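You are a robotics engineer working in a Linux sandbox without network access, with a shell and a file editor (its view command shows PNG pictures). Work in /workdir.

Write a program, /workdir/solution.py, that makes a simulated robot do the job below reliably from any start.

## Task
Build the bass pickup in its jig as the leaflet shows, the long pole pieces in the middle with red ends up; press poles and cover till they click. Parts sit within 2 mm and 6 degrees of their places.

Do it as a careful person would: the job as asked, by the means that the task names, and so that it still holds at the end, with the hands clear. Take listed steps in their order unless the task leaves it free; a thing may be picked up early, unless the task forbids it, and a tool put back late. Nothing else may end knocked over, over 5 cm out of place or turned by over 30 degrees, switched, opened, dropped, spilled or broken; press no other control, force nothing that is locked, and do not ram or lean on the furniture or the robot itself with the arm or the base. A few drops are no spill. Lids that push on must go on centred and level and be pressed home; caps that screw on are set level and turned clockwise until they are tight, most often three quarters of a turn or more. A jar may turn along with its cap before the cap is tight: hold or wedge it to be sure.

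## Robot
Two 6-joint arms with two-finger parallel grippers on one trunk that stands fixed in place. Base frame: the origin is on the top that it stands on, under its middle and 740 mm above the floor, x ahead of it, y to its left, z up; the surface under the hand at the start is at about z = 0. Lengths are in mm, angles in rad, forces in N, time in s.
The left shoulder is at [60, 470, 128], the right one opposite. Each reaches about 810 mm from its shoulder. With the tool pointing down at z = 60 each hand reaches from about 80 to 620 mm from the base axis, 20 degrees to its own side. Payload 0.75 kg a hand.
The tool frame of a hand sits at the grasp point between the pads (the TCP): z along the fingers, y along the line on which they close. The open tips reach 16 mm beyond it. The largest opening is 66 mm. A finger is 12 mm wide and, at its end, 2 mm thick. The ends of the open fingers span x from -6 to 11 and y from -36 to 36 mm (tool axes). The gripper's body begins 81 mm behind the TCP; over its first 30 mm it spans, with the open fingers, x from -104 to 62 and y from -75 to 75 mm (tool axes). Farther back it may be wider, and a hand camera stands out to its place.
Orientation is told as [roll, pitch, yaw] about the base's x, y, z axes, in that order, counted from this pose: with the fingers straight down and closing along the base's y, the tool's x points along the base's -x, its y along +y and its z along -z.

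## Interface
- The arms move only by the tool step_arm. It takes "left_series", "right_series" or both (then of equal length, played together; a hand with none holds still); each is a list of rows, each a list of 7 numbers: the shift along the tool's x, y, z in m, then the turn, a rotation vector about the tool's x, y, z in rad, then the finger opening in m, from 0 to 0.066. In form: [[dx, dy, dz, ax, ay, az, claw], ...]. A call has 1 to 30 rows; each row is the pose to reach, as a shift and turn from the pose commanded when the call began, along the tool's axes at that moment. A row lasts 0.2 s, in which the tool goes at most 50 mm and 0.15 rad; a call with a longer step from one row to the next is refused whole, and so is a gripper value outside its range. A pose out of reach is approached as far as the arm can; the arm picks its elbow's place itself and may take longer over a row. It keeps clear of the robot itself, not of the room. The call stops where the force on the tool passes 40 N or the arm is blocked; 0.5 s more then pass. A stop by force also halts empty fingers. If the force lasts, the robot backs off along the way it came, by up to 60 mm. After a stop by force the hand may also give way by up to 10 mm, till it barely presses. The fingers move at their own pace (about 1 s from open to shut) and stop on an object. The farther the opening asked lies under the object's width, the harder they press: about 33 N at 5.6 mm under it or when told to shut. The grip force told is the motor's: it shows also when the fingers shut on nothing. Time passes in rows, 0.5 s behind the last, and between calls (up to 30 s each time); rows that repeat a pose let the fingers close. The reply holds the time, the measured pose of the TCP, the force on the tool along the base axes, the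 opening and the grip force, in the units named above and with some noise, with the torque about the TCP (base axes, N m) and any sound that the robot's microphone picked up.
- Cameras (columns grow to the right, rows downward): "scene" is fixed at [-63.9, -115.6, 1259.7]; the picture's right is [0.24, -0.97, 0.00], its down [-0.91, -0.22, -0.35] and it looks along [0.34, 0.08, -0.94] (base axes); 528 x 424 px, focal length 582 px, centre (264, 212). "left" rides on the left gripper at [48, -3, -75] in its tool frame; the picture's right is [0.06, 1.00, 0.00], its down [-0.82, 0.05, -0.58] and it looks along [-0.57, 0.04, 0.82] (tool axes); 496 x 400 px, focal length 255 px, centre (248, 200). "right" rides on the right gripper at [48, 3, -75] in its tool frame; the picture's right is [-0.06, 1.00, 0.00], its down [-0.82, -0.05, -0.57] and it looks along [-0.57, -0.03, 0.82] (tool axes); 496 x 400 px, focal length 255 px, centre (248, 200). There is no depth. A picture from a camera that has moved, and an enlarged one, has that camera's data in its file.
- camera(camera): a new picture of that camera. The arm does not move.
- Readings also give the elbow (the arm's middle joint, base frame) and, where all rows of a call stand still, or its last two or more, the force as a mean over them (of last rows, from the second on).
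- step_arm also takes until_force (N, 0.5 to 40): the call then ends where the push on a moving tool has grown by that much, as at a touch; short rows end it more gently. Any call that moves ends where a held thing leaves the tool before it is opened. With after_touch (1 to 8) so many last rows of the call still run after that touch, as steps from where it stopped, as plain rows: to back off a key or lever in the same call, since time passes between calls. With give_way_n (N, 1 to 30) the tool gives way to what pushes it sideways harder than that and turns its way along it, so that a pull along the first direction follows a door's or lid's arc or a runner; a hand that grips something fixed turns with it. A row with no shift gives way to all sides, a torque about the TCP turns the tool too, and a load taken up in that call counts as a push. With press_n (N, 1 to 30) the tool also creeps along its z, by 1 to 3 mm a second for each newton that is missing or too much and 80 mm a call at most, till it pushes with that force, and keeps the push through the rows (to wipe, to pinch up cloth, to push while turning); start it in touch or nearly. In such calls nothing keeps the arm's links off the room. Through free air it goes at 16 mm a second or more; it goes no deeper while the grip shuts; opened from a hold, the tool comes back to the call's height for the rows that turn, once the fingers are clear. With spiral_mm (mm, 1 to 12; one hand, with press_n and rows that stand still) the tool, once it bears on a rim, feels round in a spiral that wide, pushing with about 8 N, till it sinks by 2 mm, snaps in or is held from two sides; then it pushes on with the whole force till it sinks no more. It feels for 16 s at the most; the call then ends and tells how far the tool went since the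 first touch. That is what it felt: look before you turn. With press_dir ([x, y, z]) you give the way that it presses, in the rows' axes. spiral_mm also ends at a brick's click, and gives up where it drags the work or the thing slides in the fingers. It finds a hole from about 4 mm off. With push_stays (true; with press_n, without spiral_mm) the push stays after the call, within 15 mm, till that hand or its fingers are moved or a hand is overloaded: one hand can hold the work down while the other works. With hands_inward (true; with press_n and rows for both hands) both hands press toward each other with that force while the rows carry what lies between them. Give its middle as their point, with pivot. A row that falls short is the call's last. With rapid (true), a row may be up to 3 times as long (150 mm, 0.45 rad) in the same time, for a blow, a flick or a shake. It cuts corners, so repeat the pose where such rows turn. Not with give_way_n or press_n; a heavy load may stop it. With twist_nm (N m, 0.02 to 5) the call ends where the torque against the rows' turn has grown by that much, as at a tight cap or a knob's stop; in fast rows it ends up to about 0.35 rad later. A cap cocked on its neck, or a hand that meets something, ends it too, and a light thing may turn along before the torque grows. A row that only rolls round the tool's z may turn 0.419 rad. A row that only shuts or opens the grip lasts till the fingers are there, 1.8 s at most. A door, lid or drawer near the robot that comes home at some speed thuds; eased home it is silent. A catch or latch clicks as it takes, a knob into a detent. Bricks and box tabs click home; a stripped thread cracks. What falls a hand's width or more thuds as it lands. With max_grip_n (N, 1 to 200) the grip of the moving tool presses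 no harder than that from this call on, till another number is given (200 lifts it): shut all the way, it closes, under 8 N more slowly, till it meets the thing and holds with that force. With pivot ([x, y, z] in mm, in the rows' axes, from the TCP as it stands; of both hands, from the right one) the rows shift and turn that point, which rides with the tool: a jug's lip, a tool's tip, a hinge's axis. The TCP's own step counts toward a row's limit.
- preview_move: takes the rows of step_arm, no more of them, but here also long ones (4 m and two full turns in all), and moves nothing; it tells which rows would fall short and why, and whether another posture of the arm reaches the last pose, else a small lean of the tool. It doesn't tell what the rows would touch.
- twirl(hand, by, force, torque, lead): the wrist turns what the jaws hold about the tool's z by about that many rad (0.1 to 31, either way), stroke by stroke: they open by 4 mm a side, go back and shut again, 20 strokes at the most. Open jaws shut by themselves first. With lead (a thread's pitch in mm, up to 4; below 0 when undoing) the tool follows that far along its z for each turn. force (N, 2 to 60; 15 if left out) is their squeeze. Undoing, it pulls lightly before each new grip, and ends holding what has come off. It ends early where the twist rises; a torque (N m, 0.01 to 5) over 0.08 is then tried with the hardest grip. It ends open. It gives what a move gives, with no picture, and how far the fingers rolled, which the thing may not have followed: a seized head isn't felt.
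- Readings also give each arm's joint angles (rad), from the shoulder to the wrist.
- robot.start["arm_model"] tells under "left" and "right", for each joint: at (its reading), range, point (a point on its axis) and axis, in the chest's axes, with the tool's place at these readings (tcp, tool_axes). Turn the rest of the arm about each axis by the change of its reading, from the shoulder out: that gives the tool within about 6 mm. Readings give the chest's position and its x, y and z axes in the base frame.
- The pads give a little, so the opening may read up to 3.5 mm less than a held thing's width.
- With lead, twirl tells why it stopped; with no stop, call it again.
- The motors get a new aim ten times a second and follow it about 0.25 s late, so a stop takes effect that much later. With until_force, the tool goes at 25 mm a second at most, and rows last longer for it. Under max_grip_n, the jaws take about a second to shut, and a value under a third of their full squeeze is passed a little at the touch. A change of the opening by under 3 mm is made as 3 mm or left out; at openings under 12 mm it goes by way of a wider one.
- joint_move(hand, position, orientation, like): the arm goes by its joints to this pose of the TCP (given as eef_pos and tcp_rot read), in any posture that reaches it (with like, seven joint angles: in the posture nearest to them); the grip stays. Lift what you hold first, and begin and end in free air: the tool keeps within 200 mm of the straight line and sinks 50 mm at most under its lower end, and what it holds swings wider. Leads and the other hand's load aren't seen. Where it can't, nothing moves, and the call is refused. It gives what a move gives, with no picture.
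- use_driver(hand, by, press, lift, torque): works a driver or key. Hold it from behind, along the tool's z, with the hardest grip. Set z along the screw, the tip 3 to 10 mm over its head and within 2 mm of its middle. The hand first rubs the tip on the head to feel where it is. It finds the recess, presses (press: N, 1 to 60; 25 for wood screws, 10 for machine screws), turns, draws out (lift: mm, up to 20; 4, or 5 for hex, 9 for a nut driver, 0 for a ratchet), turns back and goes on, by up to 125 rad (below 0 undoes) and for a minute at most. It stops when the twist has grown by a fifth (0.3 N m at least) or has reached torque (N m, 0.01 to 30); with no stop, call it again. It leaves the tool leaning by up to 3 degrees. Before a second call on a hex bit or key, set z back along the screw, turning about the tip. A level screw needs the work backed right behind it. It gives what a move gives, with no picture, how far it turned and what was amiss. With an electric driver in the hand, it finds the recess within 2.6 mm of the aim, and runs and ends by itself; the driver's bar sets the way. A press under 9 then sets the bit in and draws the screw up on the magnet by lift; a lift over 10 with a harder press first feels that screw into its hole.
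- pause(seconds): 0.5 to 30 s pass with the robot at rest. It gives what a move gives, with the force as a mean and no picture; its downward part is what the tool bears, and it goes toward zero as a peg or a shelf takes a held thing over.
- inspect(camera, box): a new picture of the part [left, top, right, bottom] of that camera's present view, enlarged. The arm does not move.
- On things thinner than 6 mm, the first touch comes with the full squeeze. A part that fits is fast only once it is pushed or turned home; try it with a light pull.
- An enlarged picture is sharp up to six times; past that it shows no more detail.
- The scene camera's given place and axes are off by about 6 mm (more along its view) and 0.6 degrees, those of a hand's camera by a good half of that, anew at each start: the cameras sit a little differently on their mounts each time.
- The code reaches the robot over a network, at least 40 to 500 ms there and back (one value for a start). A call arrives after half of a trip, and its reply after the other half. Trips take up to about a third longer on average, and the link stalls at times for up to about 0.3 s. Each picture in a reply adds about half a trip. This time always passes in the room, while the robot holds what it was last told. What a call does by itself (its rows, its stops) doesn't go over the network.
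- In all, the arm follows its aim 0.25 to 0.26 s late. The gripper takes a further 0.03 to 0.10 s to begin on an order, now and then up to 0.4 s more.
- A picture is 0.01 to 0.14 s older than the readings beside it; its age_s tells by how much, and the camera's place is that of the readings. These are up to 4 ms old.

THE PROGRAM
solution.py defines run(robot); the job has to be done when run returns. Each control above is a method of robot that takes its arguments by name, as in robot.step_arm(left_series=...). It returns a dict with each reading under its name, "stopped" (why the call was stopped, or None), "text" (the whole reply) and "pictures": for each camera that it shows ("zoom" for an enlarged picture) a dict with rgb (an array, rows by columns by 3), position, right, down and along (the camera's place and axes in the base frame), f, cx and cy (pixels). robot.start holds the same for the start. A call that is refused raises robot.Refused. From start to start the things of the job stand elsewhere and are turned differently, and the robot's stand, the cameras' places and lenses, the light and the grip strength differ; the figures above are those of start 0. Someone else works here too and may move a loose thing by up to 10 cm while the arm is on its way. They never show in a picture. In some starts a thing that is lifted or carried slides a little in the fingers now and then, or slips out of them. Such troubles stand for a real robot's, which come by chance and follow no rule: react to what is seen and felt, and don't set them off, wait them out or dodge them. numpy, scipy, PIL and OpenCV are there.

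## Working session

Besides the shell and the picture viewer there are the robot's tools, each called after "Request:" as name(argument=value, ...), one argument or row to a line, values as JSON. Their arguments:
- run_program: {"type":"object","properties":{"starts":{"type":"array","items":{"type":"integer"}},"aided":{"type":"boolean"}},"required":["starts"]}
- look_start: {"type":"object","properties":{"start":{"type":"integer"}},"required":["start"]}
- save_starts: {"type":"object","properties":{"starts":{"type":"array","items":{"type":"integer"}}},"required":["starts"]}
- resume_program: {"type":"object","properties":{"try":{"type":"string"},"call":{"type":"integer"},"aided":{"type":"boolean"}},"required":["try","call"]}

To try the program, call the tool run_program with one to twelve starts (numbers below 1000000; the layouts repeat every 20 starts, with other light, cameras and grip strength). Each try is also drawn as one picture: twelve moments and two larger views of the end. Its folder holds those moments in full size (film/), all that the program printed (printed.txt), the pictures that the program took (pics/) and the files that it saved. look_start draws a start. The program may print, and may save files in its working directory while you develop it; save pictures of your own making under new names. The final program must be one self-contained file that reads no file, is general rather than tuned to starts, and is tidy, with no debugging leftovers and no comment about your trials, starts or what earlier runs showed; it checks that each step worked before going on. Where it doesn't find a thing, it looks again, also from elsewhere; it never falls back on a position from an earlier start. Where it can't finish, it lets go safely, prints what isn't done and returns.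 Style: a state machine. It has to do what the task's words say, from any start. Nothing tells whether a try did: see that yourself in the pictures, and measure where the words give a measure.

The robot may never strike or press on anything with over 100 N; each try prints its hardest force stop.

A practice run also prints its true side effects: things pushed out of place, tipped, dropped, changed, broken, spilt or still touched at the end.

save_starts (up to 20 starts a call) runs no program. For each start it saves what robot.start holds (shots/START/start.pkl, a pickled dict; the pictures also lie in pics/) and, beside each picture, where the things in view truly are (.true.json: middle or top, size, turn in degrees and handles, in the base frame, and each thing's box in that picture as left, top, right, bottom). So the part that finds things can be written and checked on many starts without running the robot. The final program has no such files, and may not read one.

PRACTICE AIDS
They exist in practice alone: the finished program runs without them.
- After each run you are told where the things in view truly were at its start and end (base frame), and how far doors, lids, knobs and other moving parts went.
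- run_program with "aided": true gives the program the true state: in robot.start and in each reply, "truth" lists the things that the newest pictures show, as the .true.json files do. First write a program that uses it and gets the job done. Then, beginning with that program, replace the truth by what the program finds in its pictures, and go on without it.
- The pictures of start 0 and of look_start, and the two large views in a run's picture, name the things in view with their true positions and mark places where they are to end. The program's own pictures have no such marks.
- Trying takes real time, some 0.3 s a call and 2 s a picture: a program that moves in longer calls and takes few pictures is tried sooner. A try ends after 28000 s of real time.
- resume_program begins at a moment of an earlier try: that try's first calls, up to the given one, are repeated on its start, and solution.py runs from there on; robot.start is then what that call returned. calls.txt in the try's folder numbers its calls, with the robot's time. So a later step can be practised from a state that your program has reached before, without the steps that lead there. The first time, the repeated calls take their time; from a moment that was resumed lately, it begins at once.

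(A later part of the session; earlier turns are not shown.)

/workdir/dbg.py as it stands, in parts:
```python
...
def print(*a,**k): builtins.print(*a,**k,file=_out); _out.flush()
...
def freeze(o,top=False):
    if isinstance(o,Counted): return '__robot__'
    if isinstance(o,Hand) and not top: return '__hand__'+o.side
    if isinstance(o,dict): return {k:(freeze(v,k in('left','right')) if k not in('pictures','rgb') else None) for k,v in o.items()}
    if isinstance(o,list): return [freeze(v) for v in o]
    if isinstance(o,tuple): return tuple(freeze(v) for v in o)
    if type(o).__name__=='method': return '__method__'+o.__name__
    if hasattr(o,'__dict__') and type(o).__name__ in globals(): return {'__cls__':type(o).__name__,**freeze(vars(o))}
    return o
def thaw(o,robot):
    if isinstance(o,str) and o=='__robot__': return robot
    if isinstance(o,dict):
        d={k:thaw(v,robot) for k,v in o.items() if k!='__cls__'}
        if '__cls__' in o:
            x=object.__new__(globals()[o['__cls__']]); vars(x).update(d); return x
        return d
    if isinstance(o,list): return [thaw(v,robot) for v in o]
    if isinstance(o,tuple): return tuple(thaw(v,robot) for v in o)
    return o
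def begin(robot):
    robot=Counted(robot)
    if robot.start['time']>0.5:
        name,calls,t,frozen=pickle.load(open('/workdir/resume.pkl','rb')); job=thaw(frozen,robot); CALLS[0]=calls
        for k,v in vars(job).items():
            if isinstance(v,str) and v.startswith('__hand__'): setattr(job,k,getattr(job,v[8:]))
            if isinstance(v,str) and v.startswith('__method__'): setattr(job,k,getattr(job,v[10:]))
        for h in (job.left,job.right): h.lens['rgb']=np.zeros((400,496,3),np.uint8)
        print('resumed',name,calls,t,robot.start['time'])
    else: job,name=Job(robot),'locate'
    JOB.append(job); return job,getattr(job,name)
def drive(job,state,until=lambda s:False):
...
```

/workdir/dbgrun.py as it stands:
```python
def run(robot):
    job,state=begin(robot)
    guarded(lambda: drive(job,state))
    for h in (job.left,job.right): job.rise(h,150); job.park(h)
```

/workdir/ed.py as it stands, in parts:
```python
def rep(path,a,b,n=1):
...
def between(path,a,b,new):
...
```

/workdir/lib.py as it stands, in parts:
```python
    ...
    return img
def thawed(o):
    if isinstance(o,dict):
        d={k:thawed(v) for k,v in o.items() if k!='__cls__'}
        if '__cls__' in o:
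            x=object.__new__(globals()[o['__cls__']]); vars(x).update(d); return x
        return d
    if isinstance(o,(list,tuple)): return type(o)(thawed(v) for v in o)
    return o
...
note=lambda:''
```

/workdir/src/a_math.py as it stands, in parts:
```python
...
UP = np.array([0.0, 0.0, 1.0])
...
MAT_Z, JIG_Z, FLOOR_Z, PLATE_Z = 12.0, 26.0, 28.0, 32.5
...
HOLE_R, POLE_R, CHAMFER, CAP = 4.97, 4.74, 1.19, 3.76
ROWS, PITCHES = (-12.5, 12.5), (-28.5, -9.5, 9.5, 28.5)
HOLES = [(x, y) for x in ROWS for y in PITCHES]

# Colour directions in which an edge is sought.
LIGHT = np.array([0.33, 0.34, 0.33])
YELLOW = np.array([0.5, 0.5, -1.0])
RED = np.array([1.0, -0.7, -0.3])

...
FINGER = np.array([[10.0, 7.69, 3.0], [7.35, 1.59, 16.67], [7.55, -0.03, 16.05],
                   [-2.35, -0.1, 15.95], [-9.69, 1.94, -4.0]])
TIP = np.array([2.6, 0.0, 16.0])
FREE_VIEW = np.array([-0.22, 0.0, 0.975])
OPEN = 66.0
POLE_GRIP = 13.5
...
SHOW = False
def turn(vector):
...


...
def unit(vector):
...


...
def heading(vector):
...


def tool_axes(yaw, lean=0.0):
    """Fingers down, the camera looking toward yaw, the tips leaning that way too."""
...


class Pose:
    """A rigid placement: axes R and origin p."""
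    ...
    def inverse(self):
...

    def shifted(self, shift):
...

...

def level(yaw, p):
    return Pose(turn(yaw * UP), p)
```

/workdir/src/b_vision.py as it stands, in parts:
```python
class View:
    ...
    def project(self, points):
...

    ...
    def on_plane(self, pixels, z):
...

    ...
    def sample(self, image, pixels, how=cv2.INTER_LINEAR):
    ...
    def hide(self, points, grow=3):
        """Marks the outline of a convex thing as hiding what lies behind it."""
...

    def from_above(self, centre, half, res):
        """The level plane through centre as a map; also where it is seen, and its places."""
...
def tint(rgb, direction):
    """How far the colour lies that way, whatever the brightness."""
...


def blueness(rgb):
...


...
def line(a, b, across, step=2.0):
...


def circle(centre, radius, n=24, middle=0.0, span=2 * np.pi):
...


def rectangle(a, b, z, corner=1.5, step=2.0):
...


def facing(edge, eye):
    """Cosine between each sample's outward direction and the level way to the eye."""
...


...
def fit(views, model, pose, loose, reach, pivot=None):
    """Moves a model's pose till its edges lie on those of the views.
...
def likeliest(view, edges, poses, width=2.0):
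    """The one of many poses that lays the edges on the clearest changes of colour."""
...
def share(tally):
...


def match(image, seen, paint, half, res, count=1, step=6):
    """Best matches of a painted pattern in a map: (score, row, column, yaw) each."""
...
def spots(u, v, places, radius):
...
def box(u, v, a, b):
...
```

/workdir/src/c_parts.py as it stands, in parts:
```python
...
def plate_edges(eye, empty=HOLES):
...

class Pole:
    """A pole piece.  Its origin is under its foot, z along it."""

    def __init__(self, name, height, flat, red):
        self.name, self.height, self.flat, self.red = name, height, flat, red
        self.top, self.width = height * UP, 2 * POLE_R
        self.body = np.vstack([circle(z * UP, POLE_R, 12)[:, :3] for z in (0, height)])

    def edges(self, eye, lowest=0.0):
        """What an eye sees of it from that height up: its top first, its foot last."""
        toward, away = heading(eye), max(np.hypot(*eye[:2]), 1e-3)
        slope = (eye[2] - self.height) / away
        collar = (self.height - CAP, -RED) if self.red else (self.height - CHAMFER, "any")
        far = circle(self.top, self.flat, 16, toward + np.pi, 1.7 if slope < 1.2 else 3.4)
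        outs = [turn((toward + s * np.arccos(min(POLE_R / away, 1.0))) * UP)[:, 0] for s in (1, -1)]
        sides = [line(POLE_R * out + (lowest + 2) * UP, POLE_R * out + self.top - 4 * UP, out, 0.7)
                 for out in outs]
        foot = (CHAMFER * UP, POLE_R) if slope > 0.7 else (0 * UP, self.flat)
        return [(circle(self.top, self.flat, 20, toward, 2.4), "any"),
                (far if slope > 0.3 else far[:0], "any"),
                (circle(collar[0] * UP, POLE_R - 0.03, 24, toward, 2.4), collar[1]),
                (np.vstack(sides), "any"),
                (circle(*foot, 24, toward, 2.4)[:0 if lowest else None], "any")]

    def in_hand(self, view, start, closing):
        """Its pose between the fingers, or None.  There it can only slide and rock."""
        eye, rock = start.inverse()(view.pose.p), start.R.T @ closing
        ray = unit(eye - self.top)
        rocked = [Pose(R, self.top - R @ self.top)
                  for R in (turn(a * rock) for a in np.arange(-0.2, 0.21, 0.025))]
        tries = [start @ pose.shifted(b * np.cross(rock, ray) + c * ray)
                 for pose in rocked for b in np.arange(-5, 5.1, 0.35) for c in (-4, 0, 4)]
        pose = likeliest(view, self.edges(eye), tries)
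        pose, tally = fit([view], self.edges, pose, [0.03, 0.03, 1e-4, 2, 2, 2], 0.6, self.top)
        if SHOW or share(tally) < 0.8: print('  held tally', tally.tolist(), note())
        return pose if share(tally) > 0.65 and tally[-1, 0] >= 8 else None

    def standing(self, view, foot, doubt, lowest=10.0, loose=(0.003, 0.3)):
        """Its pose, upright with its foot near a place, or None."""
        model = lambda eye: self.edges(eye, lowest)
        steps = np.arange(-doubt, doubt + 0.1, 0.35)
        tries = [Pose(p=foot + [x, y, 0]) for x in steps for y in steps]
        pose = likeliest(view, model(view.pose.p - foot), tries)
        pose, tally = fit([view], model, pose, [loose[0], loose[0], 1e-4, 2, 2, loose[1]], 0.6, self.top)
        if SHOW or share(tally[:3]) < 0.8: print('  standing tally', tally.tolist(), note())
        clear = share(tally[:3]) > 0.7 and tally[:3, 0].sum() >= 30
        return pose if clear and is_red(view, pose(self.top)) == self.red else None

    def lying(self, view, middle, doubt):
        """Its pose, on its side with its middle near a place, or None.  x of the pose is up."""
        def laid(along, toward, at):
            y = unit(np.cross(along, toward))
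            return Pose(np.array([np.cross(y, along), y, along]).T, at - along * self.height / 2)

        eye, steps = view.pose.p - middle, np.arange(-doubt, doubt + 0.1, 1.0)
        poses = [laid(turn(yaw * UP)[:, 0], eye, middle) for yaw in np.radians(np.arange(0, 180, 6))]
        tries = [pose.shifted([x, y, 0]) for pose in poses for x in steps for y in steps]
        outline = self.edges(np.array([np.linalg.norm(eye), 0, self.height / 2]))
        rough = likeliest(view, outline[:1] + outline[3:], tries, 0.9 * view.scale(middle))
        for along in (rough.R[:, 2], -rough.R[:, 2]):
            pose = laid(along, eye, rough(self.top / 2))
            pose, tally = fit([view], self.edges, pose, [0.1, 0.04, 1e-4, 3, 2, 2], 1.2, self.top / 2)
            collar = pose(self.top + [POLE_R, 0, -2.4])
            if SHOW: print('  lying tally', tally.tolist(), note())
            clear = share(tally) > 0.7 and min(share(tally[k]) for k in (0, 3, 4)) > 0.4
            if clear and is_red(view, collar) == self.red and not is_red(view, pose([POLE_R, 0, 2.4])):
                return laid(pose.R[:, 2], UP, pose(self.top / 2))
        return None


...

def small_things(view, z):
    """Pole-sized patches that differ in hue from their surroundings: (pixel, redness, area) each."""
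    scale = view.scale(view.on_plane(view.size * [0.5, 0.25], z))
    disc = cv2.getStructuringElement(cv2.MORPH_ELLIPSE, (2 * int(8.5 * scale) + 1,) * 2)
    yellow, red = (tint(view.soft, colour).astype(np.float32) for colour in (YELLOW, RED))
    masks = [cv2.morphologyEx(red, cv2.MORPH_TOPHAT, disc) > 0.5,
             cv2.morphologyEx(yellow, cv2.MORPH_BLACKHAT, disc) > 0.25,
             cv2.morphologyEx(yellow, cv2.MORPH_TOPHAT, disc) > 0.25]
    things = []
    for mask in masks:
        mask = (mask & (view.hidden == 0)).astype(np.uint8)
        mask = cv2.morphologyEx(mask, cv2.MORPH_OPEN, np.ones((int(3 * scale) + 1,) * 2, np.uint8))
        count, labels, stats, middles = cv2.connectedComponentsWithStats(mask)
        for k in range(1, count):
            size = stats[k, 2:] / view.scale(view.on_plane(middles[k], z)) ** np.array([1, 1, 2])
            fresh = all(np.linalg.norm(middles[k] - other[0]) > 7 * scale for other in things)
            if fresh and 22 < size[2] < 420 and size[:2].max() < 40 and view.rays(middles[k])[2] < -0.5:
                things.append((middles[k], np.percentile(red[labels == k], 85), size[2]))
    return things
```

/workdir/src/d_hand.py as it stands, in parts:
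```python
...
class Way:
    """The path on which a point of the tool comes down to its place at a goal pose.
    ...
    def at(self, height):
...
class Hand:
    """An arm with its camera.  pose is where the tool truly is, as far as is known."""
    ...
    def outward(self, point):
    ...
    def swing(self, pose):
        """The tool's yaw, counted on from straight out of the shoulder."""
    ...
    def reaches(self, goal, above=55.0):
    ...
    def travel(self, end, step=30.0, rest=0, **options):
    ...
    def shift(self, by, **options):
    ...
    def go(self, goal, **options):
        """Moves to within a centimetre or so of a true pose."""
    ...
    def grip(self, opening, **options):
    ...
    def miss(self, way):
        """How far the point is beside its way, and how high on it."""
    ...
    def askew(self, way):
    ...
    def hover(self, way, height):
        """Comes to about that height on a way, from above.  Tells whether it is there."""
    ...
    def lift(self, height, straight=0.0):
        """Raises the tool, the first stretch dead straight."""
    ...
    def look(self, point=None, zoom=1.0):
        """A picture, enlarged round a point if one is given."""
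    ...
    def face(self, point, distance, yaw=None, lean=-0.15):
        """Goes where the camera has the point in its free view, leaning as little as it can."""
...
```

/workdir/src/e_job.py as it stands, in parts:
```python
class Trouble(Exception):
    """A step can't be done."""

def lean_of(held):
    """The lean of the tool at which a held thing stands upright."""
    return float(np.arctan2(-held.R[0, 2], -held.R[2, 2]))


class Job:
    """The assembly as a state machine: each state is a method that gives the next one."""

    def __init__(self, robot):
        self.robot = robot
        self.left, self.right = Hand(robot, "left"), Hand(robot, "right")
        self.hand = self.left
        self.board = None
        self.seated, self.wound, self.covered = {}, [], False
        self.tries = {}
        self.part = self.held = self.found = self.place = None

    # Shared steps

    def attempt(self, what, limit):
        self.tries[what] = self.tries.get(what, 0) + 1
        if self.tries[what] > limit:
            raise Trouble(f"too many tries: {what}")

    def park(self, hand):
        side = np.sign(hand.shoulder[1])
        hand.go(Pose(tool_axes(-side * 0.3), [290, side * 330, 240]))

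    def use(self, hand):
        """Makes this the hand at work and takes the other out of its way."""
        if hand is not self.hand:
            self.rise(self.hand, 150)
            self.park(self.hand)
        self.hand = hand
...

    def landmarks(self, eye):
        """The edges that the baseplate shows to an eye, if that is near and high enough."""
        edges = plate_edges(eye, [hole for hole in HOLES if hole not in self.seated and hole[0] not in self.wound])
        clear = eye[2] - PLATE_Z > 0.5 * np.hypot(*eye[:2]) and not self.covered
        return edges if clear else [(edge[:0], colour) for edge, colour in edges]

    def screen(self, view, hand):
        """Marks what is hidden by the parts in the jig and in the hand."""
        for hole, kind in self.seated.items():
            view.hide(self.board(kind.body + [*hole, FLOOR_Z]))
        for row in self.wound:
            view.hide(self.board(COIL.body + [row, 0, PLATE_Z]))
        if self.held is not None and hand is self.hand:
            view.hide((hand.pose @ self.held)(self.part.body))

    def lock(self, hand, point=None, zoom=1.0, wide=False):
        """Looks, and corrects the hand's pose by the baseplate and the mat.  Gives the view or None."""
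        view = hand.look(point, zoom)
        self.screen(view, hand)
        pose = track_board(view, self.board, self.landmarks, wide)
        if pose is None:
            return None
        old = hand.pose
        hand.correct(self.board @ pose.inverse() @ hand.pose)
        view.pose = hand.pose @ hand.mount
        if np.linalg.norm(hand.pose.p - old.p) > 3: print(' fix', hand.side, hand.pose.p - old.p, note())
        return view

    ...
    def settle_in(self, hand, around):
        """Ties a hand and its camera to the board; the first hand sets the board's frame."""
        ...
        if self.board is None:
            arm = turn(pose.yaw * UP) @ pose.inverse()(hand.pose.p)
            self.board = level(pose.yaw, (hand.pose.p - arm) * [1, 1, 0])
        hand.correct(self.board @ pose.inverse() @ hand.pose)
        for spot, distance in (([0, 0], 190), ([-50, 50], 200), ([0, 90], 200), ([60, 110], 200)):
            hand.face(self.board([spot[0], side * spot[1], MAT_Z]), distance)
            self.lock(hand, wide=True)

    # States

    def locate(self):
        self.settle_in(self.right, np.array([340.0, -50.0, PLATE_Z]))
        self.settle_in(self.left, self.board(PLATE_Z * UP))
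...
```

View /workdir/tmp/m.png

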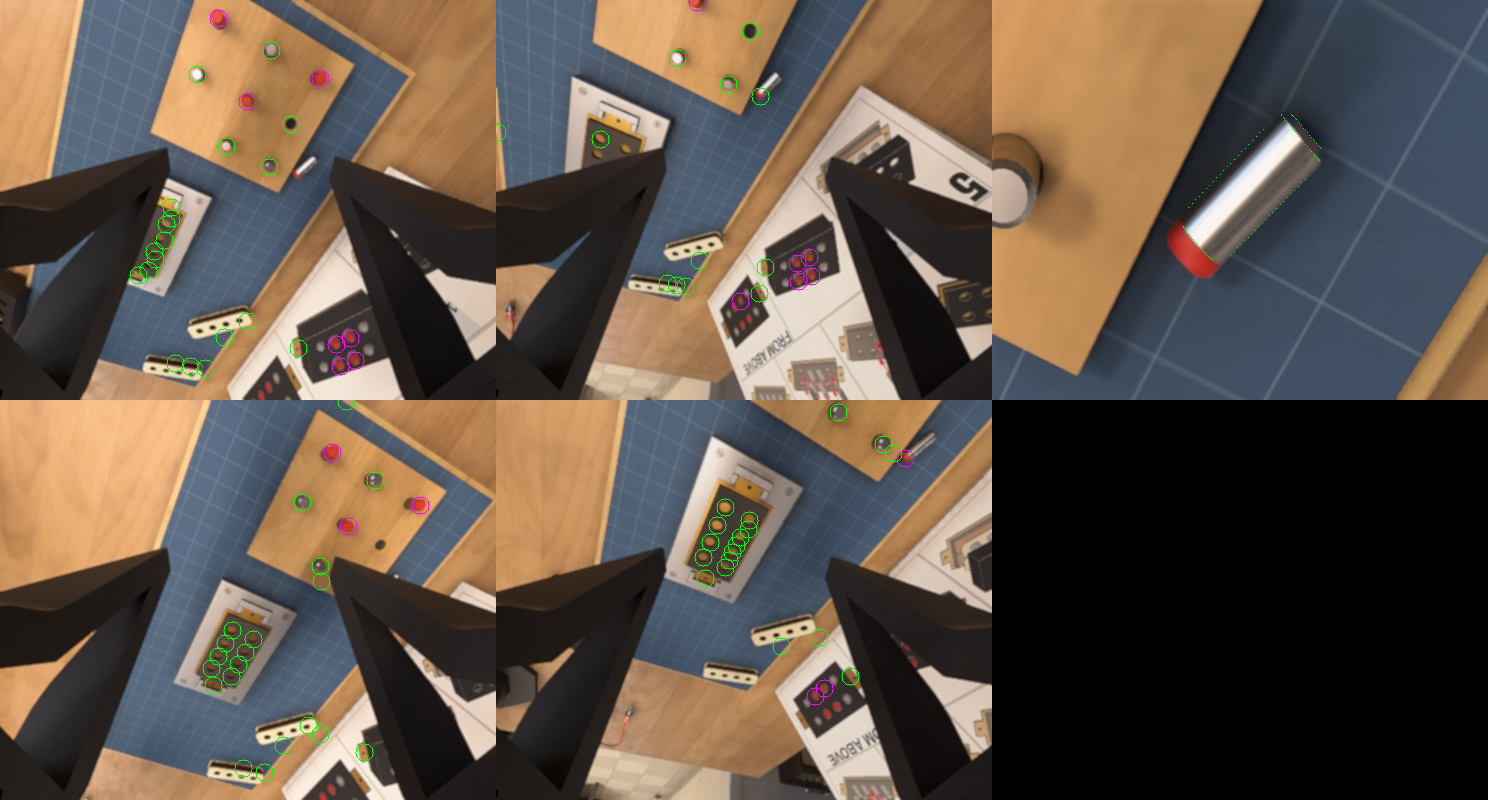

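View /workdir/tmp/s.png

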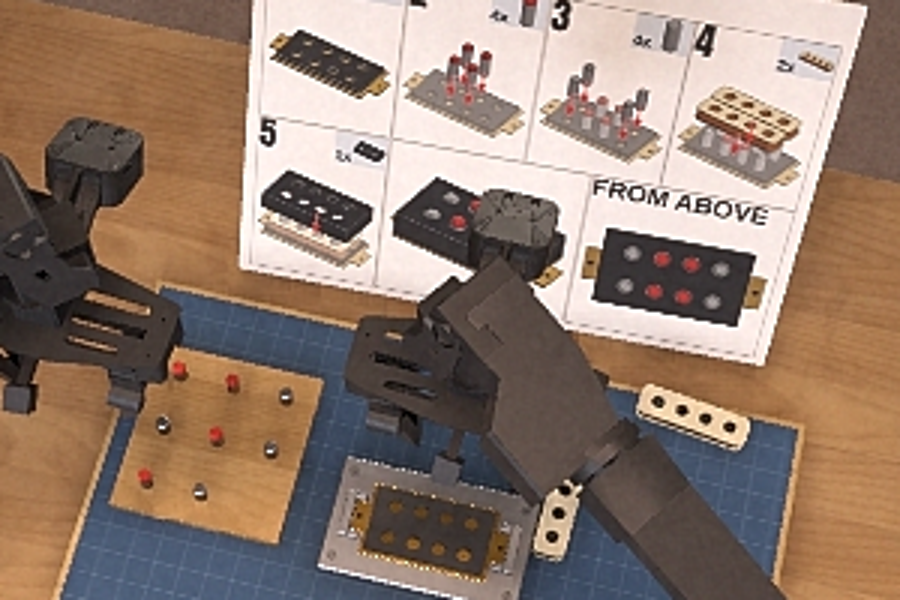

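```bash
cd /workdir; python3 - <<'P'
from ed import *
between('src/c_parts.py','class Pole:','def small_things(','''class Pole:
    """A pole piece.  Its origin is under its foot, z along it."""

    width, clearance, stroke, zoom = 2 * POLE_R, 8.0, PLATE_Z - FLOOR_Z, 4.5

    def __init__(self, name, height, flat, red):
        self.name, self.height, self.flat, self.red = name, height, flat, red
        self.top = height * UP
        self.body = np.vstack([circle(z * UP, POLE_R, 12)[:, :3] for z in (0, height)])

    def edges(self, eye, lowest=0.0):
        """What an eye sees of it from that height up: its top first, its foot last."""
        toward, away = heading(eye), max(np.hypot(*eye[:2]), 1e-3)
        slope = (eye[2] - self.height) / away
        collar = (self.height - CAP, -RED) if self.red else (self.height - CHAMFER, "any")
        far = circle(self.top, self.flat, 16, toward + np.pi, 1.7 if slope < 1.2 else 3.4)
        outs = [turn((toward + s * np.arccos(min(POLE_R / away, 1.0))) * UP)[:, 0] for s in (1, -1)]
        sides = [line(POLE_R * out + (lowest + 2) * UP, POLE_R * out + self.top - 4 * UP, out, 0.7)
                 for out in outs]
        foot = (CHAMFER * UP, POLE_R) if slope > 0.7 else (0 * UP, self.flat)
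        return [(circle(self.top, self.flat, 20, toward, 2.4), "any"),
                (far if slope > 0.3 else far[:0], "any"),
                (circle(collar[0] * UP, POLE_R - 0.03, 24, toward, 2.4), collar[1]),
                (np.vstack(sides), "any"),
                (circle(*foot, 24, toward, 2.4)[:0 if lowest else None], "any")]

    def in_hand(self, view, start, closing):
        """Its pose between the fingers, or None.  There it can only slide and rock."""
        eye, rock = start.inverse()(view.pose.p), start.R.T @ closing
        ray = unit(eye - self.top)
        rocked = [about(self.top, a * rock) for a in np.arange(-0.2, 0.21, 0.025)]
        tries = [start @ pose.shifted(b * np.cross(rock, ray) + c * ray)
                 for pose in rocked for b in np.arange(-5, 5.1, 0.35) for c in (-4, 0, 4)]
        pose = likeliest(view, self.edges(eye), tries)
        pose, tally = fit([view], self.edges, pose, [0.03, 0.03, 1e-4, 2, 2, 2], 0.6, self.top)
        if SHOW or share(tally) < 0.8: print('  held tally', tally.tolist(), note())
        return pose if share(tally) > 0.65 and tally[-1, 0] >= 8 else None

    def standing(self, view, foot, doubt, lowest=10.0, loose=(0.003, 0.3)):
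        """Its pose, upright with its foot near a place, or None."""
        model = lambda eye: self.edges(eye, lowest)
        steps = np.arange(-doubt, doubt + 0.1, 0.35)
        tries = [Pose(p=foot + [x, y, 0]) for x in steps for y in steps]
        pose = likeliest(view, model(view.pose.p - foot), tries)
        pose, tally = fit([view], model, pose, [loose[0], loose[0], 1e-4, 2, 2, loose[1]], 0.6, self.top)
        if SHOW or share(tally[:3]) < 0.8: print('  standing tally', tally.tolist(), note())
        clear = share(tally[:3]) > 0.7 and tally[:3, 0].sum() >= 30
        return pose if clear and is_red(view, pose(self.top)) == self.red else None

    def lying(self, view, middle, doubt):
        return None

    def near(self, view, guess):
        """Its pose where it rests near a guess, or None."""
        if guess.tilt < 0.8:
            return self.standing(view, guess.p, 4.5)
        return self.lying(view, guess(self.top / 2), 5.0)

    def in_place(self, view, home):
        """Its pose at or over its place in the jig, or None."""
        for rise in (0.0, self.stroke):
            pose = self.standing(view, home(rise * UP), 1.5, 12, (0.02, 2.0))
            if pose is not None:
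                return pose
        return None


class Slab:
    """A coil or the cover: a block with holes.  Its origin is under its middle, y along it."""

    clearance, zoom = 5.0, 1.0

    def __init__(self, name, size, corner, lip, holes, hole_r, shade, stroke, bite):
        self.name, self.corner, self.lip, self.holes, self.hole_r = name, corner, lip, holes, hole_r
        self.shade, self.stroke, self.bite = shade, stroke, bite
        self.width, self.length, self.height = size
        self.half, self.top = (self.width / 2, self.length / 2), self.height * UP
        self.body = np.array([[x, y, z] for x in (0.5, -0.5) for y in (0.5, -0.5) for z in (0, 1)]) * size

    def edges(self, eye):
        """Its outline and the near rims of its holes."""
        top, lower = (rectangle(*self.half, self.height - z, self.corner, 1.0) for z in (0, self.lip))
        near = facing(top, eye) > 0
        outline = [top[~near], lower[near]] + [top[near]] * (self.lip > 5)
        rims = np.vstack([circle([x, y, self.height], self.hole_r) for x, y in self.holes])
        return [(np.vstack(outline), "any"), (rims[facing(rims, eye) > -0.2], "any")]

    def paint(self, u, v):
        return box(v, u, *self.half) & ~spots(v, u, self.holes, self.hole_r)

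    def sightings(self, view, z, count):
        """Level poses at which something like it shows in a wide view, with its top at z."""
        image, seen, places = view.from_above(view.on_plane(view.size * [0.5, 0.2], z), (260, 260), 0.6)
        if seen.sum() < 3000:
            return []
        found = match(self.shade(image), seen, self.paint, np.add(self.half[::-1], 5), 0.6, count)
        return [level(yaw + np.pi / 2, places[row, column] - self.top)
                for score, row, column, yaw in found if score > 0.5]

    def fitted(self, view, guess, loose, reaches):
        for reach in reaches:
            guess, tally = fit([view], self.edges, guess, loose, reach, self.top)
        if SHOW or share(tally) < 0.8: print('  slab tally', tally.tolist(), note())
        clear = share(tally[0]) > 0.65 and share(tally[1]) > 0.7 and tally[:, 0].min() >= 18
        return guess if clear else None

    def near(self, view, guess):
        """Its pose where it rests near a guess, or None."""
        roll = 0.1 if self.lip > 5 else 0.01
        for rock in ([0, 0, 0], [0.2, 0, 0], [-0.2, 0, 0], [0, 2 * roll, 0], [0, -2 * roll, 0]):
            pose = self.fitted(view, guess @ about(self.top, rock), [0.1, roll, 0.1, 6, 6, 6], (4, 2.5))
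            if pose is not None:
                return pose
        return None

    def in_hand(self, view, start, closing):
        """Its pose between the fingers, or None.  There it can only slide and rock."""
        tries = [start @ about(self.top, [a, 0, 0]).shifted([0, y, z]) for a in np.arange(-0.24, 0.25, 0.03)
                 for y in np.arange(-8, 8.1, 0.8) for z in np.arange(-6, 6.1, 1.5)]
        edges = [(edge[::2], colour) for edge, colour in self.edges(start.inverse()(view.pose.p))]
        pose = likeliest(view, edges, tries, 3.0)
        return self.fitted(view, pose, [0.1, 0.004, 0.02, 1.5, 3, 3], (1.5,))

    def in_place(self, view, home):
        """Its pose at or over its place in the jig, or None."""
        tries = [home @ about(self.top, [a, 0, 0]).shifted(z * UP)
                 for a in np.arange(-0.15, 0.16, 0.03) for z in np.arange(0, self.stroke + 2, 0.7)]
        pose = likeliest(view, self.edges(home.inverse()(view.pose.p)), tries)
        return self.fitted(view, pose, [0.05, 0.02, 0.02, 0.5, 0.5, 3], (1.5,))


def brightness(rgb):
    return np.log(rgb @ LIGHT + 10).astype(np.float32)


def dullness(rgb):
    """High where the colour is a dark neutral."""
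    return np.exp(-((blueness(rgb) + 0.05) / 0.3) ** 2) * np.clip((170 - rgb @ LIGHT) / 50, 0, 1)


def is_red(view, point):
    return tint(view.sample(view.soft, view.project(point)), RED) > 0.55


LONG, SHORT = Pole("long pole", 26.0, 3.68, True), Pole("short pole", 22.0, 3.58, False)
COIL = Slab("coil", (23.85, 85.2, 12.0), corner=5.0, lip=1.1, holes=[(0.0, y) for y in PITCHES],
            hole_r=5.03, shade=brightness, stroke=21.5, bite=6.5)
COVER = Slab("cover", (56.0, 96.0, 19.0), corner=1.5, lip=19.0, holes=HOLES,
             hole_r=5.17, shade=dullness, stroke=16.5, bite=11.0)

# The leaflet's steps: each part with its place in the baseplate's frame.
PLAN = ([(LONG, (x, y, FLOOR_Z)) for y in (-9.5, 9.5) for x in ROWS[::-1]]
        + [(SHORT, (x, y, FLOOR_Z)) for y in (-28.5, 28.5) for x in ROWS[::-1]]
        + [(COIL, (x, 0.0, PLATE_Z)) for x in ROWS[::-1]] + [(COVER, (0.0, 0.0, FLOOR_Z))])


''')
rep('src/a_math.py','''def level(yaw, p):
    return Pose(turn(yaw * UP), p)''','''def level(yaw, p):
    return Pose(turn(yaw * UP), p)


def about(point, vector):
    """A turn about a point."""
    R = turn(vector)
    return Pose(R, point - R @ point)''')
rep('src/a_math.py','''HOLES = [(x, y) for x in ROWS for y in PITCHES]
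''','''HOLES = [(x, y) for x in ROWS for y in PITCHES]
# What the board is made up of, from the top down: middle, half size, height.
CLAMPS, JIG = ((0, 0), (26, 66), PLATE_Z), ((0, 0), (44, 74), JIG_Z)
RACK, MAT = ((35, 173), (65, 65), 22.0), ((20, 0), (140, 260), MAT_Z)
BLOCKS = (CLAMPS, JIG, RACK, MAT)
''')
rep('src/a_math.py','''FREE_VIEW =''','''PALM = np.array([[x, y, -81.0] for x in (-104, 62) for y in (-75, 75)])
FREE_VIEW =''')
between('src/e_job.py','def lean_of(held):','    # Shared steps','''def lean_of(held):
    """The lean of the tool at which a held thing stands upright."""
    return float(np.arctan2(-held.R[0, 2], -held.R[2, 2]))


def beside(block, points):
    """How far points of the board's frame are from a block, seen from above (inside: under 0)."""
    return np.max(np.abs(np.asarray(points)[..., :2] - block[0]) - block[1], -1)


def ground(point):
    """The height of what lies under a point of the board's frame."""
    return next((block[2] for block in BLOCKS if beside(block, point) < 0), 0.0)


def tool_at(axes, tip):
    return Pose(axes, tip - axes @ TIP)


class Job:
    """The assembly as a state machine: each state is a method that gives the next one."""

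    def __init__(self, robot):
        self.left, self.right = Hand(robot, "left"), Hand(robot, "right")
        self.hand = self.left
        self.board = self.lean = None
        self.built = []
        self.tries = {}
        self.part = self.place = None
        self.found = self.hold = self.held = None
        self.clicks = 0

''')
between('src/e_job.py','    def attempt(','    def park(','''    def attempt(self, what, limit):
        key = (what, len(self.built))
        self.tries[key] = self.tries.get(key, 0) + 1
        if self.tries[key] > limit:
            raise Trouble(f"too many tries to {what}")
        return self.tries[key] - 1

''')
between('src/e_job.py','    def landmarks(','    def lock(','''    def landmarks(self, eye):
        """The edges that the baseplate shows to an eye, if that is near and high enough."""
        filled = [place[:2] for _, place in self.built]
        edges = plate_edges(eye, [hole for hole in HOLES if hole not in filled])
        clear = eye[2] - PLATE_Z > 0.5 * np.hypot(*eye[:2])
        return edges if clear else [(edge[:0], colour) for edge, colour in edges]

    def screen(self, view, hand, placed=False):
        """Marks what is hidden by the parts in the jig and in the hand."""
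        for part, place in self.built + [(self.part, self.place)] * placed:
            view.hide(self.board(part.body + place))
        if self.held is not None and hand is self.hand:
            view.hide((hand.pose @ self.held)(self.part.body))

''')
rep('src/e_job.py','def lock(self, hand, point=None, zoom=1.0, wide=False):','def lock(self, hand, point=None, zoom=1.0, wide=False, placed=False):')
rep('src/e_job.py','''        view = hand.look(point, zoom)
        self.screen(view, hand)''','''        view = hand.look(point, zoom)
        self.screen(view, hand, placed)''')
between('src/e_job.py','    # States',None,'''    def inward(self, hand):
        """The yaw at which a hand works over the jig: across it from its own side."""
        return self.board.yaw - np.sign(hand.shoulder[1]) * np.pi / 2

    def room(self, tool, opening):
        """How much room the open fingers and the palm have at a pose."""
        tool = self.board.inverse() @ tool
        outer, corner, _, far, root = FINGER
        tips = [tip + s * (back - tip) for s in (0, 0.5, 1)
                for tip, back in ((corner, outer), (far + [0, 1.6, 0], root + [0, 6, 0]))]
        fingers = tool(np.vstack([(tips + np.array([0, opening / 2, 0])) * [1, s, 1] for s in (1, -1)]))
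        gaps = [np.maximum(beside(block, fingers), 2 * (fingers[:, 2] - block[2])) for block in BLOCKS[:3]]
        palm = tool(PALM)
        return min(np.min(gaps), np.min(LEAFLET[0] + LEAFLET[1] * palm[:, 2] - palm[:, 0]) / 3)

    def way_home(self, hand, held, aside=0.0):
        """The way on which a held part comes down to where it first meets its place."""
        axes = tool_axes(self.inward(hand), lean_of(held))
        if isinstance(self.part, Slab):
            yaw = self.board.yaw + np.pi * round(((axes @ held.R @ self.board.R.T)[0, 0] < 0))
            axes = turn(yaw * UP) @ held.R.T
        mouth = self.board(self.place + self.part.stroke * UP + aside)
        return Way(hand, Pose(axes, mouth - axes @ held.p), held.p)

    def fits_home(self, hand, held):
        """Whether the part can be put in its place as it is held."""
        tip, lean = held.inverse()(TIP), lean_of(held)
        if isinstance(self.part, Pole):
            sound = tip[2] > 9.0 and tip[2] < self.part.height - 2 and np.hypot(*tip[:2]) < 6
        else:
            sound = tip[2] > 2.5 and tip[2] < self.part.height and abs(tip[1]) < 36
        return sound and -0.3 < lean < 0.8 and hand.reaches(self.way_home(hand, held).goal, 30)

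    def holds(self):
        """Whether the fingers still have the part.  If so, it is sighted in them."""
        hand, part = self.hand, self.part
        if abs(hand.gap + 1.2 - part.width) > 2.8:
            return False
        for zoom in (part.zoom, part.zoom * 0.8 + 0.5):
            start = hand.pose @ self.held
            view = hand.look(start(part.top / 2), zoom)
            pose = part.in_hand(view, hand.pose @ self.held, hand.pose.R[:, 1])
            if pose is not None:
                held = hand.pose.inverse() @ pose
                if np.linalg.norm(held.p - self.held.p) > 0.7: print('  slid', held.p - self.held.p, round(np.degrees(lean_of(held) - lean_of(self.held)), 1), note())
                self.held = held
                return True
        return False

    def release(self, clearance):
        self.held = None
        self.hand.grip(min(self.part.width + 2 * clearance, OPEN))
        self.hand.lift(45, straight=6)

    def sight_placed(self):
        """How high the part stands over its place, or None where it isn't there."""
        hand, part, home = self.hand, self.part, self.board @ Pose(p=self.place)
        pose = part.in_place(hand.look(home(part.top), part.zoom), home)
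        if pose is None:
            return None
        off = home.inverse()(pose(part.top)) - part.top
        print(' placed', off, 'tilt %.1f' % np.degrees(pose.tilt), note())
        self.found = pose
        return off[2] if np.hypot(*off[:2]) < 2 else None

    # States

    def locate(self):
        self.settle_in(self.right, np.array([340.0, -50.0, PLATE_Z]))
        self.settle_in(self.left, self.board(PLATE_Z * UP))
        far = [self.board([*hole, 52]) for hole in HOLES]
        for self.lean in np.arange(0.3, 0.9, 0.02):
            axes = tool_axes(self.inward(self.left), self.lean - 0.1)
            if all(self.left.reaches(Pose(axes, p)) for p in far):
                return self.next_part
        raise Trouble("the baseplate is out of reach")

    def next_part(self):
        if len(self.built) == len(PLAN):
            return None
        self.part, self.place = PLAN[len(self.built)]
        print('PART', len(self.built), self.part.name, note())
        return self.find

    def find(self):
        self.attempt(f"find a {self.part.name}", 8)
        self.rise(self.hand, 110)
        return self.find_pole if isinstance(self.part, Pole) else self.find_slab

    def find_pole(self):
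        hand, part = self.use(self.left), self.part
        for spot in ([30, 180], [0, 215], [80, 150]):
            hand.face(self.board([*spot, MAT_Z]), 240, self.inward(hand) + 0.4)
            view = self.lock(hand, wide=True) or hand.look()
            things = []
            for pixel, red, area in small_things(view, 30):
                top = view.on_plane(pixel, MAT_Z + part.height - 1)
                if beside(JIG, self.board.inverse()(top)) > 0 and (red > 0.8) == part.red:
                    things.append((np.linalg.norm(top - self.board([*spot, 0])) + abs(area - 80), top))
            for _, top in sorted(things, key=lambda thing: thing[0])[:8]:
                self.found = part.standing(hand.look(top, 6), top - (part.height - 1) * UP, 3.5)
                if self.found is not None:
                    return self.choose_hold
        raise Trouble(f"no {part.name} is in sight")

    def find_slab(self):
        hand, part = self.use(self.right), self.part
        for spot in sorted(SURVEY, key=lambda spot: (spot[0] > 0) == (part is COVER)):
            hand.face(self.board([*spot, MAT_Z]), 330, self.board.yaw)
            view = self.lock(hand, wide=True) or hand.look()
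            for guess in part.sightings(view, MAT_Z + part.height, 3):
                if beside(JIG, self.board.inverse()(guess.p)) > -10:
                    self.found = part.near(hand.look(guess(part.top), 3.2), guess)
                    if self.found is not None and -12 < self.found.p[2] < 40 and self.found.tilt < 0.6:
                        return self.choose_hold
        raise Trouble(f"no {part.name} is in sight")

    def holds_to_try(self):
        """Poses of the tool in the found part's frame, each with its cost."""
        part = self.part
        if isinstance(part, Pole):
            axes = tool_axes(self.inward(self.left), self.lean)
            return [(0.0, tool_at(axes, POLE_GRIP * UP))]
        return [(10 * lean + abs(along) / 8, tool_at(tool_axes(yaw, lean), part.top + [0, along, -part.bite]))
                for yaw in (np.pi / 2, -np.pi / 2) for lean in (0.0, 0.15, 0.3, self.lean)
                for along in (0.0, 19.0, -19.0)]

    def choose_hold(self):
        opening, choices = self.part.width + 2 * self.part.clearance, []
        for cost, hold in self.holds_to_try():
            tool = self.found @ hold
            cramped = 3 * max(4 - self.room(tool, opening), 0)
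            for hand in (self.left, self.right):
                twisted = abs(hand.swing(tool) - heading(hand.outward(tool.p)))
                choices.append((cost + cramped + twisted / 2, hand, hold))
        for cost, hand, hold in sorted(choices, key=lambda choice: choice[0]):
            if hand.reaches(self.found @ hold) and self.fits_home(hand, hold.inverse()):
                print(' hold', hand.side, 'cost %.1f' % cost, 'lean %.2f' % lean_of(hold.inverse()), hold(TIP), 'at', self.board.inverse()(self.found.p), 'tilt %.1f' % np.degrees(self.found.tilt))
                self.use(hand)
                self.hold = hold
                return self.take
        raise Trouble(f"the {self.part.name} is out of reach")

    def way_to(self, pose):
        if isinstance(self.part, Pole):
            return Way(self.hand, pose @ self.hold, TIP)
        return Way(self.hand, pose @ self.hold, TIP, pose.R[:, 2], self.part.bite)

    def take(self):
        self.attempt(f"take a {self.part.name}", 12)
        hand, part = self.hand, self.part
        hand.opening = min(part.width + 2 * part.clearance, OPEN)
        hand.hover(self.way_to(self.found), 32)
        self.lock(hand, wide=True)
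        pose = part.near(hand.look(self.found(0.8 * part.top), part.zoom), self.found)
        if pose is None:
            return self.find
        self.found, way = pose, self.way_to(pose)
        if np.linalg.norm(hand.miss(way)[0]) > 5 or hand.askew(way) > 0.03:
            print('  again', hand.miss(way), hand.askew(way))
            return self.take
        if not hand.lower(way, 0.3, 3.5) and hand.miss(way)[1] > 2:
            hand.lift(50)
            return self.find
        print(' grasp', hand.miss(way)[0], '%.1f' % hand.miss(way)[1], note())
        hand.grip(0.0)
        self.held = Pose(self.hold.R.T, hand.pose.inverse()(pose.p) * [1, 0, 1])
        hand.lift(58, straight=11)
        return self.carry if self.holds() else self.let_go

    def carry(self):
        self.attempt(f"carry a {self.part.name}", 20)
        hand = self.hand
        if not self.fits_home(hand, self.held):
            return self.let_go
        hand.hover(self.way_home(hand, self.held), 27 if isinstance(self.part, Pole) else 22)
        locked = self.lock(hand, wide=True)
        if not self.holds():
            return self.let_go
        way = self.way_home(hand, self.held)
        print(' hover', hand.miss(way)[0], '%.1f askew %.3f' % (hand.miss(way)[1], hand.askew(way)), note())
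        near = np.linalg.norm(hand.miss(way)[0]) < 3.5 and hand.askew(way) < 0.02
        return self.insert if locked and near else self.carry

    def insert(self):
        hand, part = self.hand, self.part
        missed = self.attempt(f"put a {part.name} in", 12)
        hand.lower(self.way_home(hand, self.held), 15 if isinstance(part, Pole) else 11)
        self.lock(hand, self.board([*self.place[:2], PLATE_Z]), 2 if isinstance(part, Pole) else 1)
        if not self.holds():
            return self.let_go
        way = self.way_home(hand, self.held, np.array(AIMS[missed % len(AIMS)]) - 0.3 * hand.outward(self.board.p))
        hand.lower(way, 2.5)
        aside = hand.miss(way)[0]
        print(' aim', aside[:2], '%.1f askew %.3f' % (hand.miss(way)[1], hand.askew(way)), end=' ')
        self.clicks = hand.clicks
        if np.linalg.norm(aside) < 0.9 and self.feel_in(way):
            self.release(2.6 if part is COIL else 5.0)
            return self.check
        print(' MISS', note())
        hand.lift(28, straight=max(-hand.miss(way)[1], 0))
        return self.carry if self.holds() else self.let_go

    def feel_in(self, way):
        """Lowers the held part into its place.  Tells whether it is far enough in to be let go."""
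        hand, part = self.hand, self.part
        deepest = part.stroke - (7.5 if part is COIL else 1.0)
        hand.lower(way, -deepest, 1.5, 4.0)
        print('in %.1f/%.0f' % (-hand.miss(way)[1], hand.force[2]), end=' ')
        eased = hand.command
        for push in range(0 if part is COIL else 8):
            depth = -hand.miss(way)[1]
            if hand.clicks > self.clicks or depth > part.stroke + 1.5 or (push > 1 and depth < part.stroke - 3):
                break
            hand.shift(-2.0 * (UP + 0.33 * way.out))
            print('%.1f/%.0f' % (-hand.miss(way)[1], hand.force[2]), end=' ')
        depth, clicked = -hand.miss(way)[1], hand.clicks > self.clicks
        print('CLICK' if clicked else 'silent', (hand.pose(way.point) - way.at(0))[:2], note())
        hand.shift(0.6 * (eased.p - hand.command.p))
        if clicked or depth < (2.5 if isinstance(part, Pole) else 8):
            return clicked
        if isinstance(part, Slab):
            return True
        rise = self.sight_placed()
        return rise is not None and rise < 2.4

    def check(self):
        hand, part = self.hand, self.part
        self.lock(hand, placed=True)
        rise = self.sight_placed()
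        if rise is None:
            raise Trouble("not there")
        clicked = hand.clicks > self.clicks
        if rise < 1.5 and (clicked or part is COIL):
            self.built.append((part, self.place))
            return self.next_part
        return self.press

    def press(self):
        hand, part = self.hand, self.part
        self.attempt(f"press a {part.name} home", 4)
        axes = tool_axes(self.inward(hand), self.lean if hand is self.left else 0.0)
        hand.opening = {COIL: 14.0, COVER: 44.0}.get(part, 0.0)
        point = FINGER[2] * [1, 0, 1] if hand is self.left else TIP
        way = Way(hand, Pose(axes, self.board(self.place + part.top) - axes @ point), point, straight=12)
        hand.hover(way, 25)
        self.lock(hand, placed=True)
        hand.lower(way, 0.0, 2.0, 4.0)
        eased = hand.command
        for _ in range(3 if part is COIL else 16):
            aside, above = hand.miss(way)
            print('%.1f/%.0f(%.1f,%.1f)' % (above, hand.force[2], *aside[:2]), end=' ')
            if hand.clicks > self.clicks or above < -3 or np.linalg.norm(aside) > 3.5:
                break
            if not hand.shift(-2.0 * (UP + 0.33 * way.out) - 0.5 * aside):
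                break
        print('CLICK' if hand.clicks > self.clicks else 'silent', note())
        hand.travel(eased, step=6)
        hand.lift(45, straight=6)
        return self.check

    def let_go(self):
        raise Trouble("the part is lost")
''')
rep('src/a_math.py','BLOCKS = (CLAMPS, JIG, RACK, MAT)\n','''BLOCKS = (CLAMPS, JIG, RACK, MAT)
LEAFLET = (192.0, 0.65)  # Its foot's x, and how it leans back.
SURVEY = [(100, -120), (110, 60), (-100, -170), (10, -200), (-10, -310), (-190, -160), (-100, 40), (90, 180)]
AIMS = [(0, 0, 0), (0, 0, 0), (0, 0.7, 0), (0, -0.7, 0), (0.7, 0, 0), (-0.7, 0, 0)]
''')
rep('dbg.py',"""    if isinstance(o,Counted): return '__robot__'
""","""    if isinstance(o,Counted): return '__robot__'
    if isinstance(o,(Pole,Slab)): return '__part__'+{LONG:'LONG',SHORT:'SHORT',COIL:'COIL',COVER:'COVER'}[o]
""")
rep('dbg.py',"""    if isinstance(o,str) and o=='__robot__': return robot
""","""    if isinstance(o,str) and o=='__robot__': return robot
    if isinstance(o,str) and o.startswith('__part__'): return globals()[o[8:]]
""")
rep('lib.py',"""def thawed(o):
""","""def thawed(o):
    if isinstance(o,str) and o.startswith('__part__'): return globals()[o[8:]]
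""")
rep('dbg.py',"    JOB.append(job); return","    job.robot=robot; JOB.append(job); return")
P
./build.sh dbg.py dbgrun.py
```

```text
(no output)
```

Request:
run_program(
  starts=[0,3,10],
)

```text
start 0: the program ran to its end; ended at 183 s after 178 calls; force stops 0; side effects: none; picture: runs/018_start0/film.png
truly, at the start (base frame, mm): pickup coil middle [393.0, -140.0, 18.0], turned -3.0 degrees; pickup coil middle [486.0, -223.0, 18.0], turned -98.0 degrees; short pole piece middle [380.0, 165.0, 23.0], turned -90.0 degrees; long pole piece middle [425.0, 165.0, 25.0], turned -90.0 degrees; long pole piece middle [335.0, 165.0, 25.0], turned -90.0 degrees; short pole piece middle [380.0, 81.0, 23.0], turned -90.0 degrees; short pole piece middle [425.0, 81.0, 23.0], turned -90.0 degrees; long pole piece middle [380.0, 123.0, 25.0], turned -90.0 degrees; long pole piece middle [425.0, 123.0, 25.0], turned -90.0 degrees; short pole piece middle [335.0, 123.0, 23.0], turned -90.0 degrees; pickup cover middle [211.0, -132.0, 18.0], turned -89.0 degrees; pickup baseplate middle [345.0, -50.0, 29.0], turned -90.0 degrees; pickup project board middle [365.0, -50.0, 16.0], turned -90.0 degrees; pickup leaflet middle [636.0, -56.0, 133.0], turned -88.0 degrees; tour t-shirt middle [364.0, 436.0, 35.0], its own corners (two of the hem, then the upper outer ends) [[388.0, 376.0, 1.0], [341.0, 427.0, 1.0], [375.0, 542.0, 1.0], [403.0, 460.0, 1.0]], the middle of its top edge [386.0, 452.0, 77.0], 17% lying open
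truly, at the end (base frame, mm): pickup coil middle [393.0, -140.0, 18.0], turned -3.0 degrees; pickup coil middle [486.0, -223.0, 18.0], turned -98.0 degrees; short pole piece middle [380.0, 165.0, 23.0], turned -90.0 degrees; long pole piece middle [425.0, 165.0, 25.0], turned -90.0 degrees; long pole piece middle [335.0, 165.0, 25.0], turned -90.0 degrees; short pole piece middle [380.0, 81.0, 23.0], turned -90.0 degrees; short pole piece middle [425.0, 81.0, 23.0], turned -90.0 degrees; long pole piece middle [380.0, 123.0, 25.0], turned -90.0 degrees; long pole piece middle [425.0, 123.0, 25.0], turned -90.0 degrees; short pole piece middle [335.0, 123.0, 23.0], turned -90.0 degrees; pickup cover middle [211.0, -132.0, 18.0], turned -89.0 degrees; tour t-shirt middle [364.0, 436.0, 35.0], its own corners (two of the hem, then the upper outer ends) [[388.0, 376.0, 1.0], [341.0, 427.0, 1.0], [375.0, 542.0, 1.0], [403.0, 460.0, 1.0]], the middle of its top edge [386.0, 452.0, 77.0], 17% lying open; orange patch plug middle [292.0, -489.0, 7.0], turned 172.0 degrees; red patch plug middle [253.0, -489.0, 7.0], turned 8.0 degrees; orange patch plug middle [328.0, -489.0, 7.0], turned 11.0 degrees; red patch plug middle [217.0, -489.0, 7.0], turned 155.0 degrees

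start 3: the program ran to its end; ended at 221 s after 188 calls; force stops 0; side effects: none; picture: runs/018_start3/film.png
truly, at the start (base frame, mm): pickup coil middle [424.0, -179.0, 18.0], turned -121.0 degrees; pickup coil middle [429.0, -33.0, 18.0], turned 65.0 degrees; short pole piece middle [380.0, 165.0, 23.0], turned -90.0 degrees; long pole piece middle [425.0, 165.0, 25.0], turned -90.0 degrees; long pole piece middle [335.0, 165.0, 25.0], turned -90.0 degrees; short pole piece middle [380.0, 81.0, 23.0], turned -90.0 degrees; short pole piece middle [425.0, 81.0, 23.0], turned -90.0 degrees; long pole piece middle [380.0, 123.0, 25.0], turned -90.0 degrees; long pole piece middle [425.0, 123.0, 25.0], turned -90.0 degrees; short pole piece middle [335.0, 123.0, 23.0], turned -90.0 degrees; pickup cover middle [214.0, -196.0, 20.0], turned -143.0 degrees; pickup baseplate middle [345.0, -50.0, 29.0], turned -90.0 degrees; pickup project board middle [365.0, -50.0, 16.0], turned -90.0 degrees; tour t-shirt middle [364.0, 436.0, 35.0], its own corners (two of the hem, then the upper outer ends) [[388.0, 376.0, 1.0], [341.0, 427.0, 1.0], [375.0, 542.0, 1.0], [403.0, 460.0, 1.0]], the middle of its top edge [386.0, 452.0, 77.0], 17% lying open; pickup leaflet middle [625.0, -38.0, 133.0], turned -88.0 degrees; orange patch plug middle [328.0, -489.0, 7.0], turned 11.0 degrees
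truly, at the end (base frame, mm): pickup coil middle [424.0, -179.0, 18.0], turned -121.0 degrees; pickup coil middle [429.0, -33.0, 18.0], turned 65.0 degrees; short pole piece middle [380.0, 165.0, 23.0], turned -90.0 degrees; long pole piece middle [425.0, 165.0, 25.0], turned -90.0 degrees; long pole piece middle [335.0, 165.0, 25.0], turned -90.0 degrees; short pole piece middle [380.0, 81.0, 23.0], turned -90.0 degrees; short pole piece middle [425.0, 81.0, 23.0], turned -90.0 degrees; long pole piece middle [380.0, 123.0, 25.0], turned -90.0 degrees; long pole piece middle [425.0, 123.0, 25.0], turned -90.0 degrees; short pole piece middle [335.0, 123.0, 23.0], turned -90.0 degrees; pickup cover middle [214.0, -196.0, 20.0], turned -143.0 degrees; tour t-shirt middle [364.0, 436.0, 35.0], its own corners (two of the hem, then the upper outer ends) [[388.0, 376.0, 1.0], [341.0, 427.0, 1.0], [375.0, 542.0, 1.0], [403.0, 460.0, 1.0]], the middle of its top edge [386.0, 452.0, 77.0], 17% lying open; orange patch plug middle [292.0, -489.0, 7.0], turned 172.0 degrees; red patch plug middle [253.0, -489.0, 7.0], turned 8.0 degrees; orange patch plug middle [328.0, -489.0, 7.0], turned 11.0 degrees; pickup baseplate middle [345.0, -50.0, 29.0], turned -90.0 degrees

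start 10: the program ran to its end; ended at 265 s after 301 calls; force stops 0; side effects: none; picture: runs/018_start10/film.png
truly, at the start (base frame, mm): pickup coil middle [487.0, -133.0, 18.0], turned 127.0 degrees; pickup coil middle [468.0, 90.0, 18.0], turned 100.0 degrees; short pole piece middle [380.0, 165.0, 23.0], turned -90.0 degrees; long pole piece middle [425.0, 165.0, 25.0], turned -90.0 degrees; long pole piece middle [335.0, 165.0, 25.0], turned -90.0 degrees; short pole piece middle [380.0, 81.0, 23.0], turned -90.0 degrees; short pole piece middle [425.0, 81.0, 23.0], turned -90.0 degrees; long pole piece middle [380.0, 123.0, 25.0], turned -90.0 degrees; long pole piece middle [425.0, 123.0, 25.0], turned -90.0 degrees; short pole piece middle [335.0, 123.0, 23.0], turned -90.0 degrees; pickup cover middle [228.0, -174.0, 22.0], turned -169.0 degrees; pickup baseplate middle [345.0, -50.0, 29.0], turned -90.0 degrees; pickup project board middle [365.0, -50.0, 16.0], turned -90.0 degrees; pickup leaflet middle [635.0, -50.0, 133.0], turned -90.0 degrees; tour t-shirt middle [364.0, 436.0, 35.0], its own corners (two of the hem, then the upper outer ends) [[388.0, 376.0, 1.0], [341.0, 427.0, 1.0], [375.0, 542.0, 1.0], [403.0, 460.0, 1.0]], the middle of its top edge [386.0, 452.0, 77.0], 17% lying open; orange patch plug middle [328.0, -489.0, 7.0], turned 11.0 degrees
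truly, at the end (base frame, mm): pickup coil middle [487.0, -133.0, 18.0], turned 127.0 degrees; pickup coil middle [468.0, 91.0, 18.0], turned 100.0 degrees; short pole piece middle [380.0, 165.0, 23.0], turned -90.0 degrees; long pole piece middle [425.0, 165.0, 25.0], turned -90.0 degrees; short pole piece middle [425.0, 81.0, 23.0], turned -90.0 degrees; long pole piece middle [380.0, 123.0, 25.0], turned -90.0 degrees; long pole piece middle [425.0, 123.0, 25.0], turned -90.0 degrees; short pole piece middle [335.0, 123.0, 23.0], turned -90.0 degrees; pickup cover middle [228.0, -174.0, 22.0], turned -169.0 degrees; orange patch plug middle [292.0, -489.0, 7.0], turned 172.0 degrees; orange patch plug middle [328.0, -489.0, 7.0], turned 11.0 degrees; red patch plug middle [253.0, -489.0, 7.0], turned 8.0 degrees; red patch plug middle [217.0, -489.0, 7.0], turned 155.0 degrees; pickup baseplate middle [345.0, -50.0, 29.0], turned -90.0 degrees; orange patch lead middle [310.0, -600.0, 3.0]; red patch lead middle [235.0, -600.0, 3.0]
```

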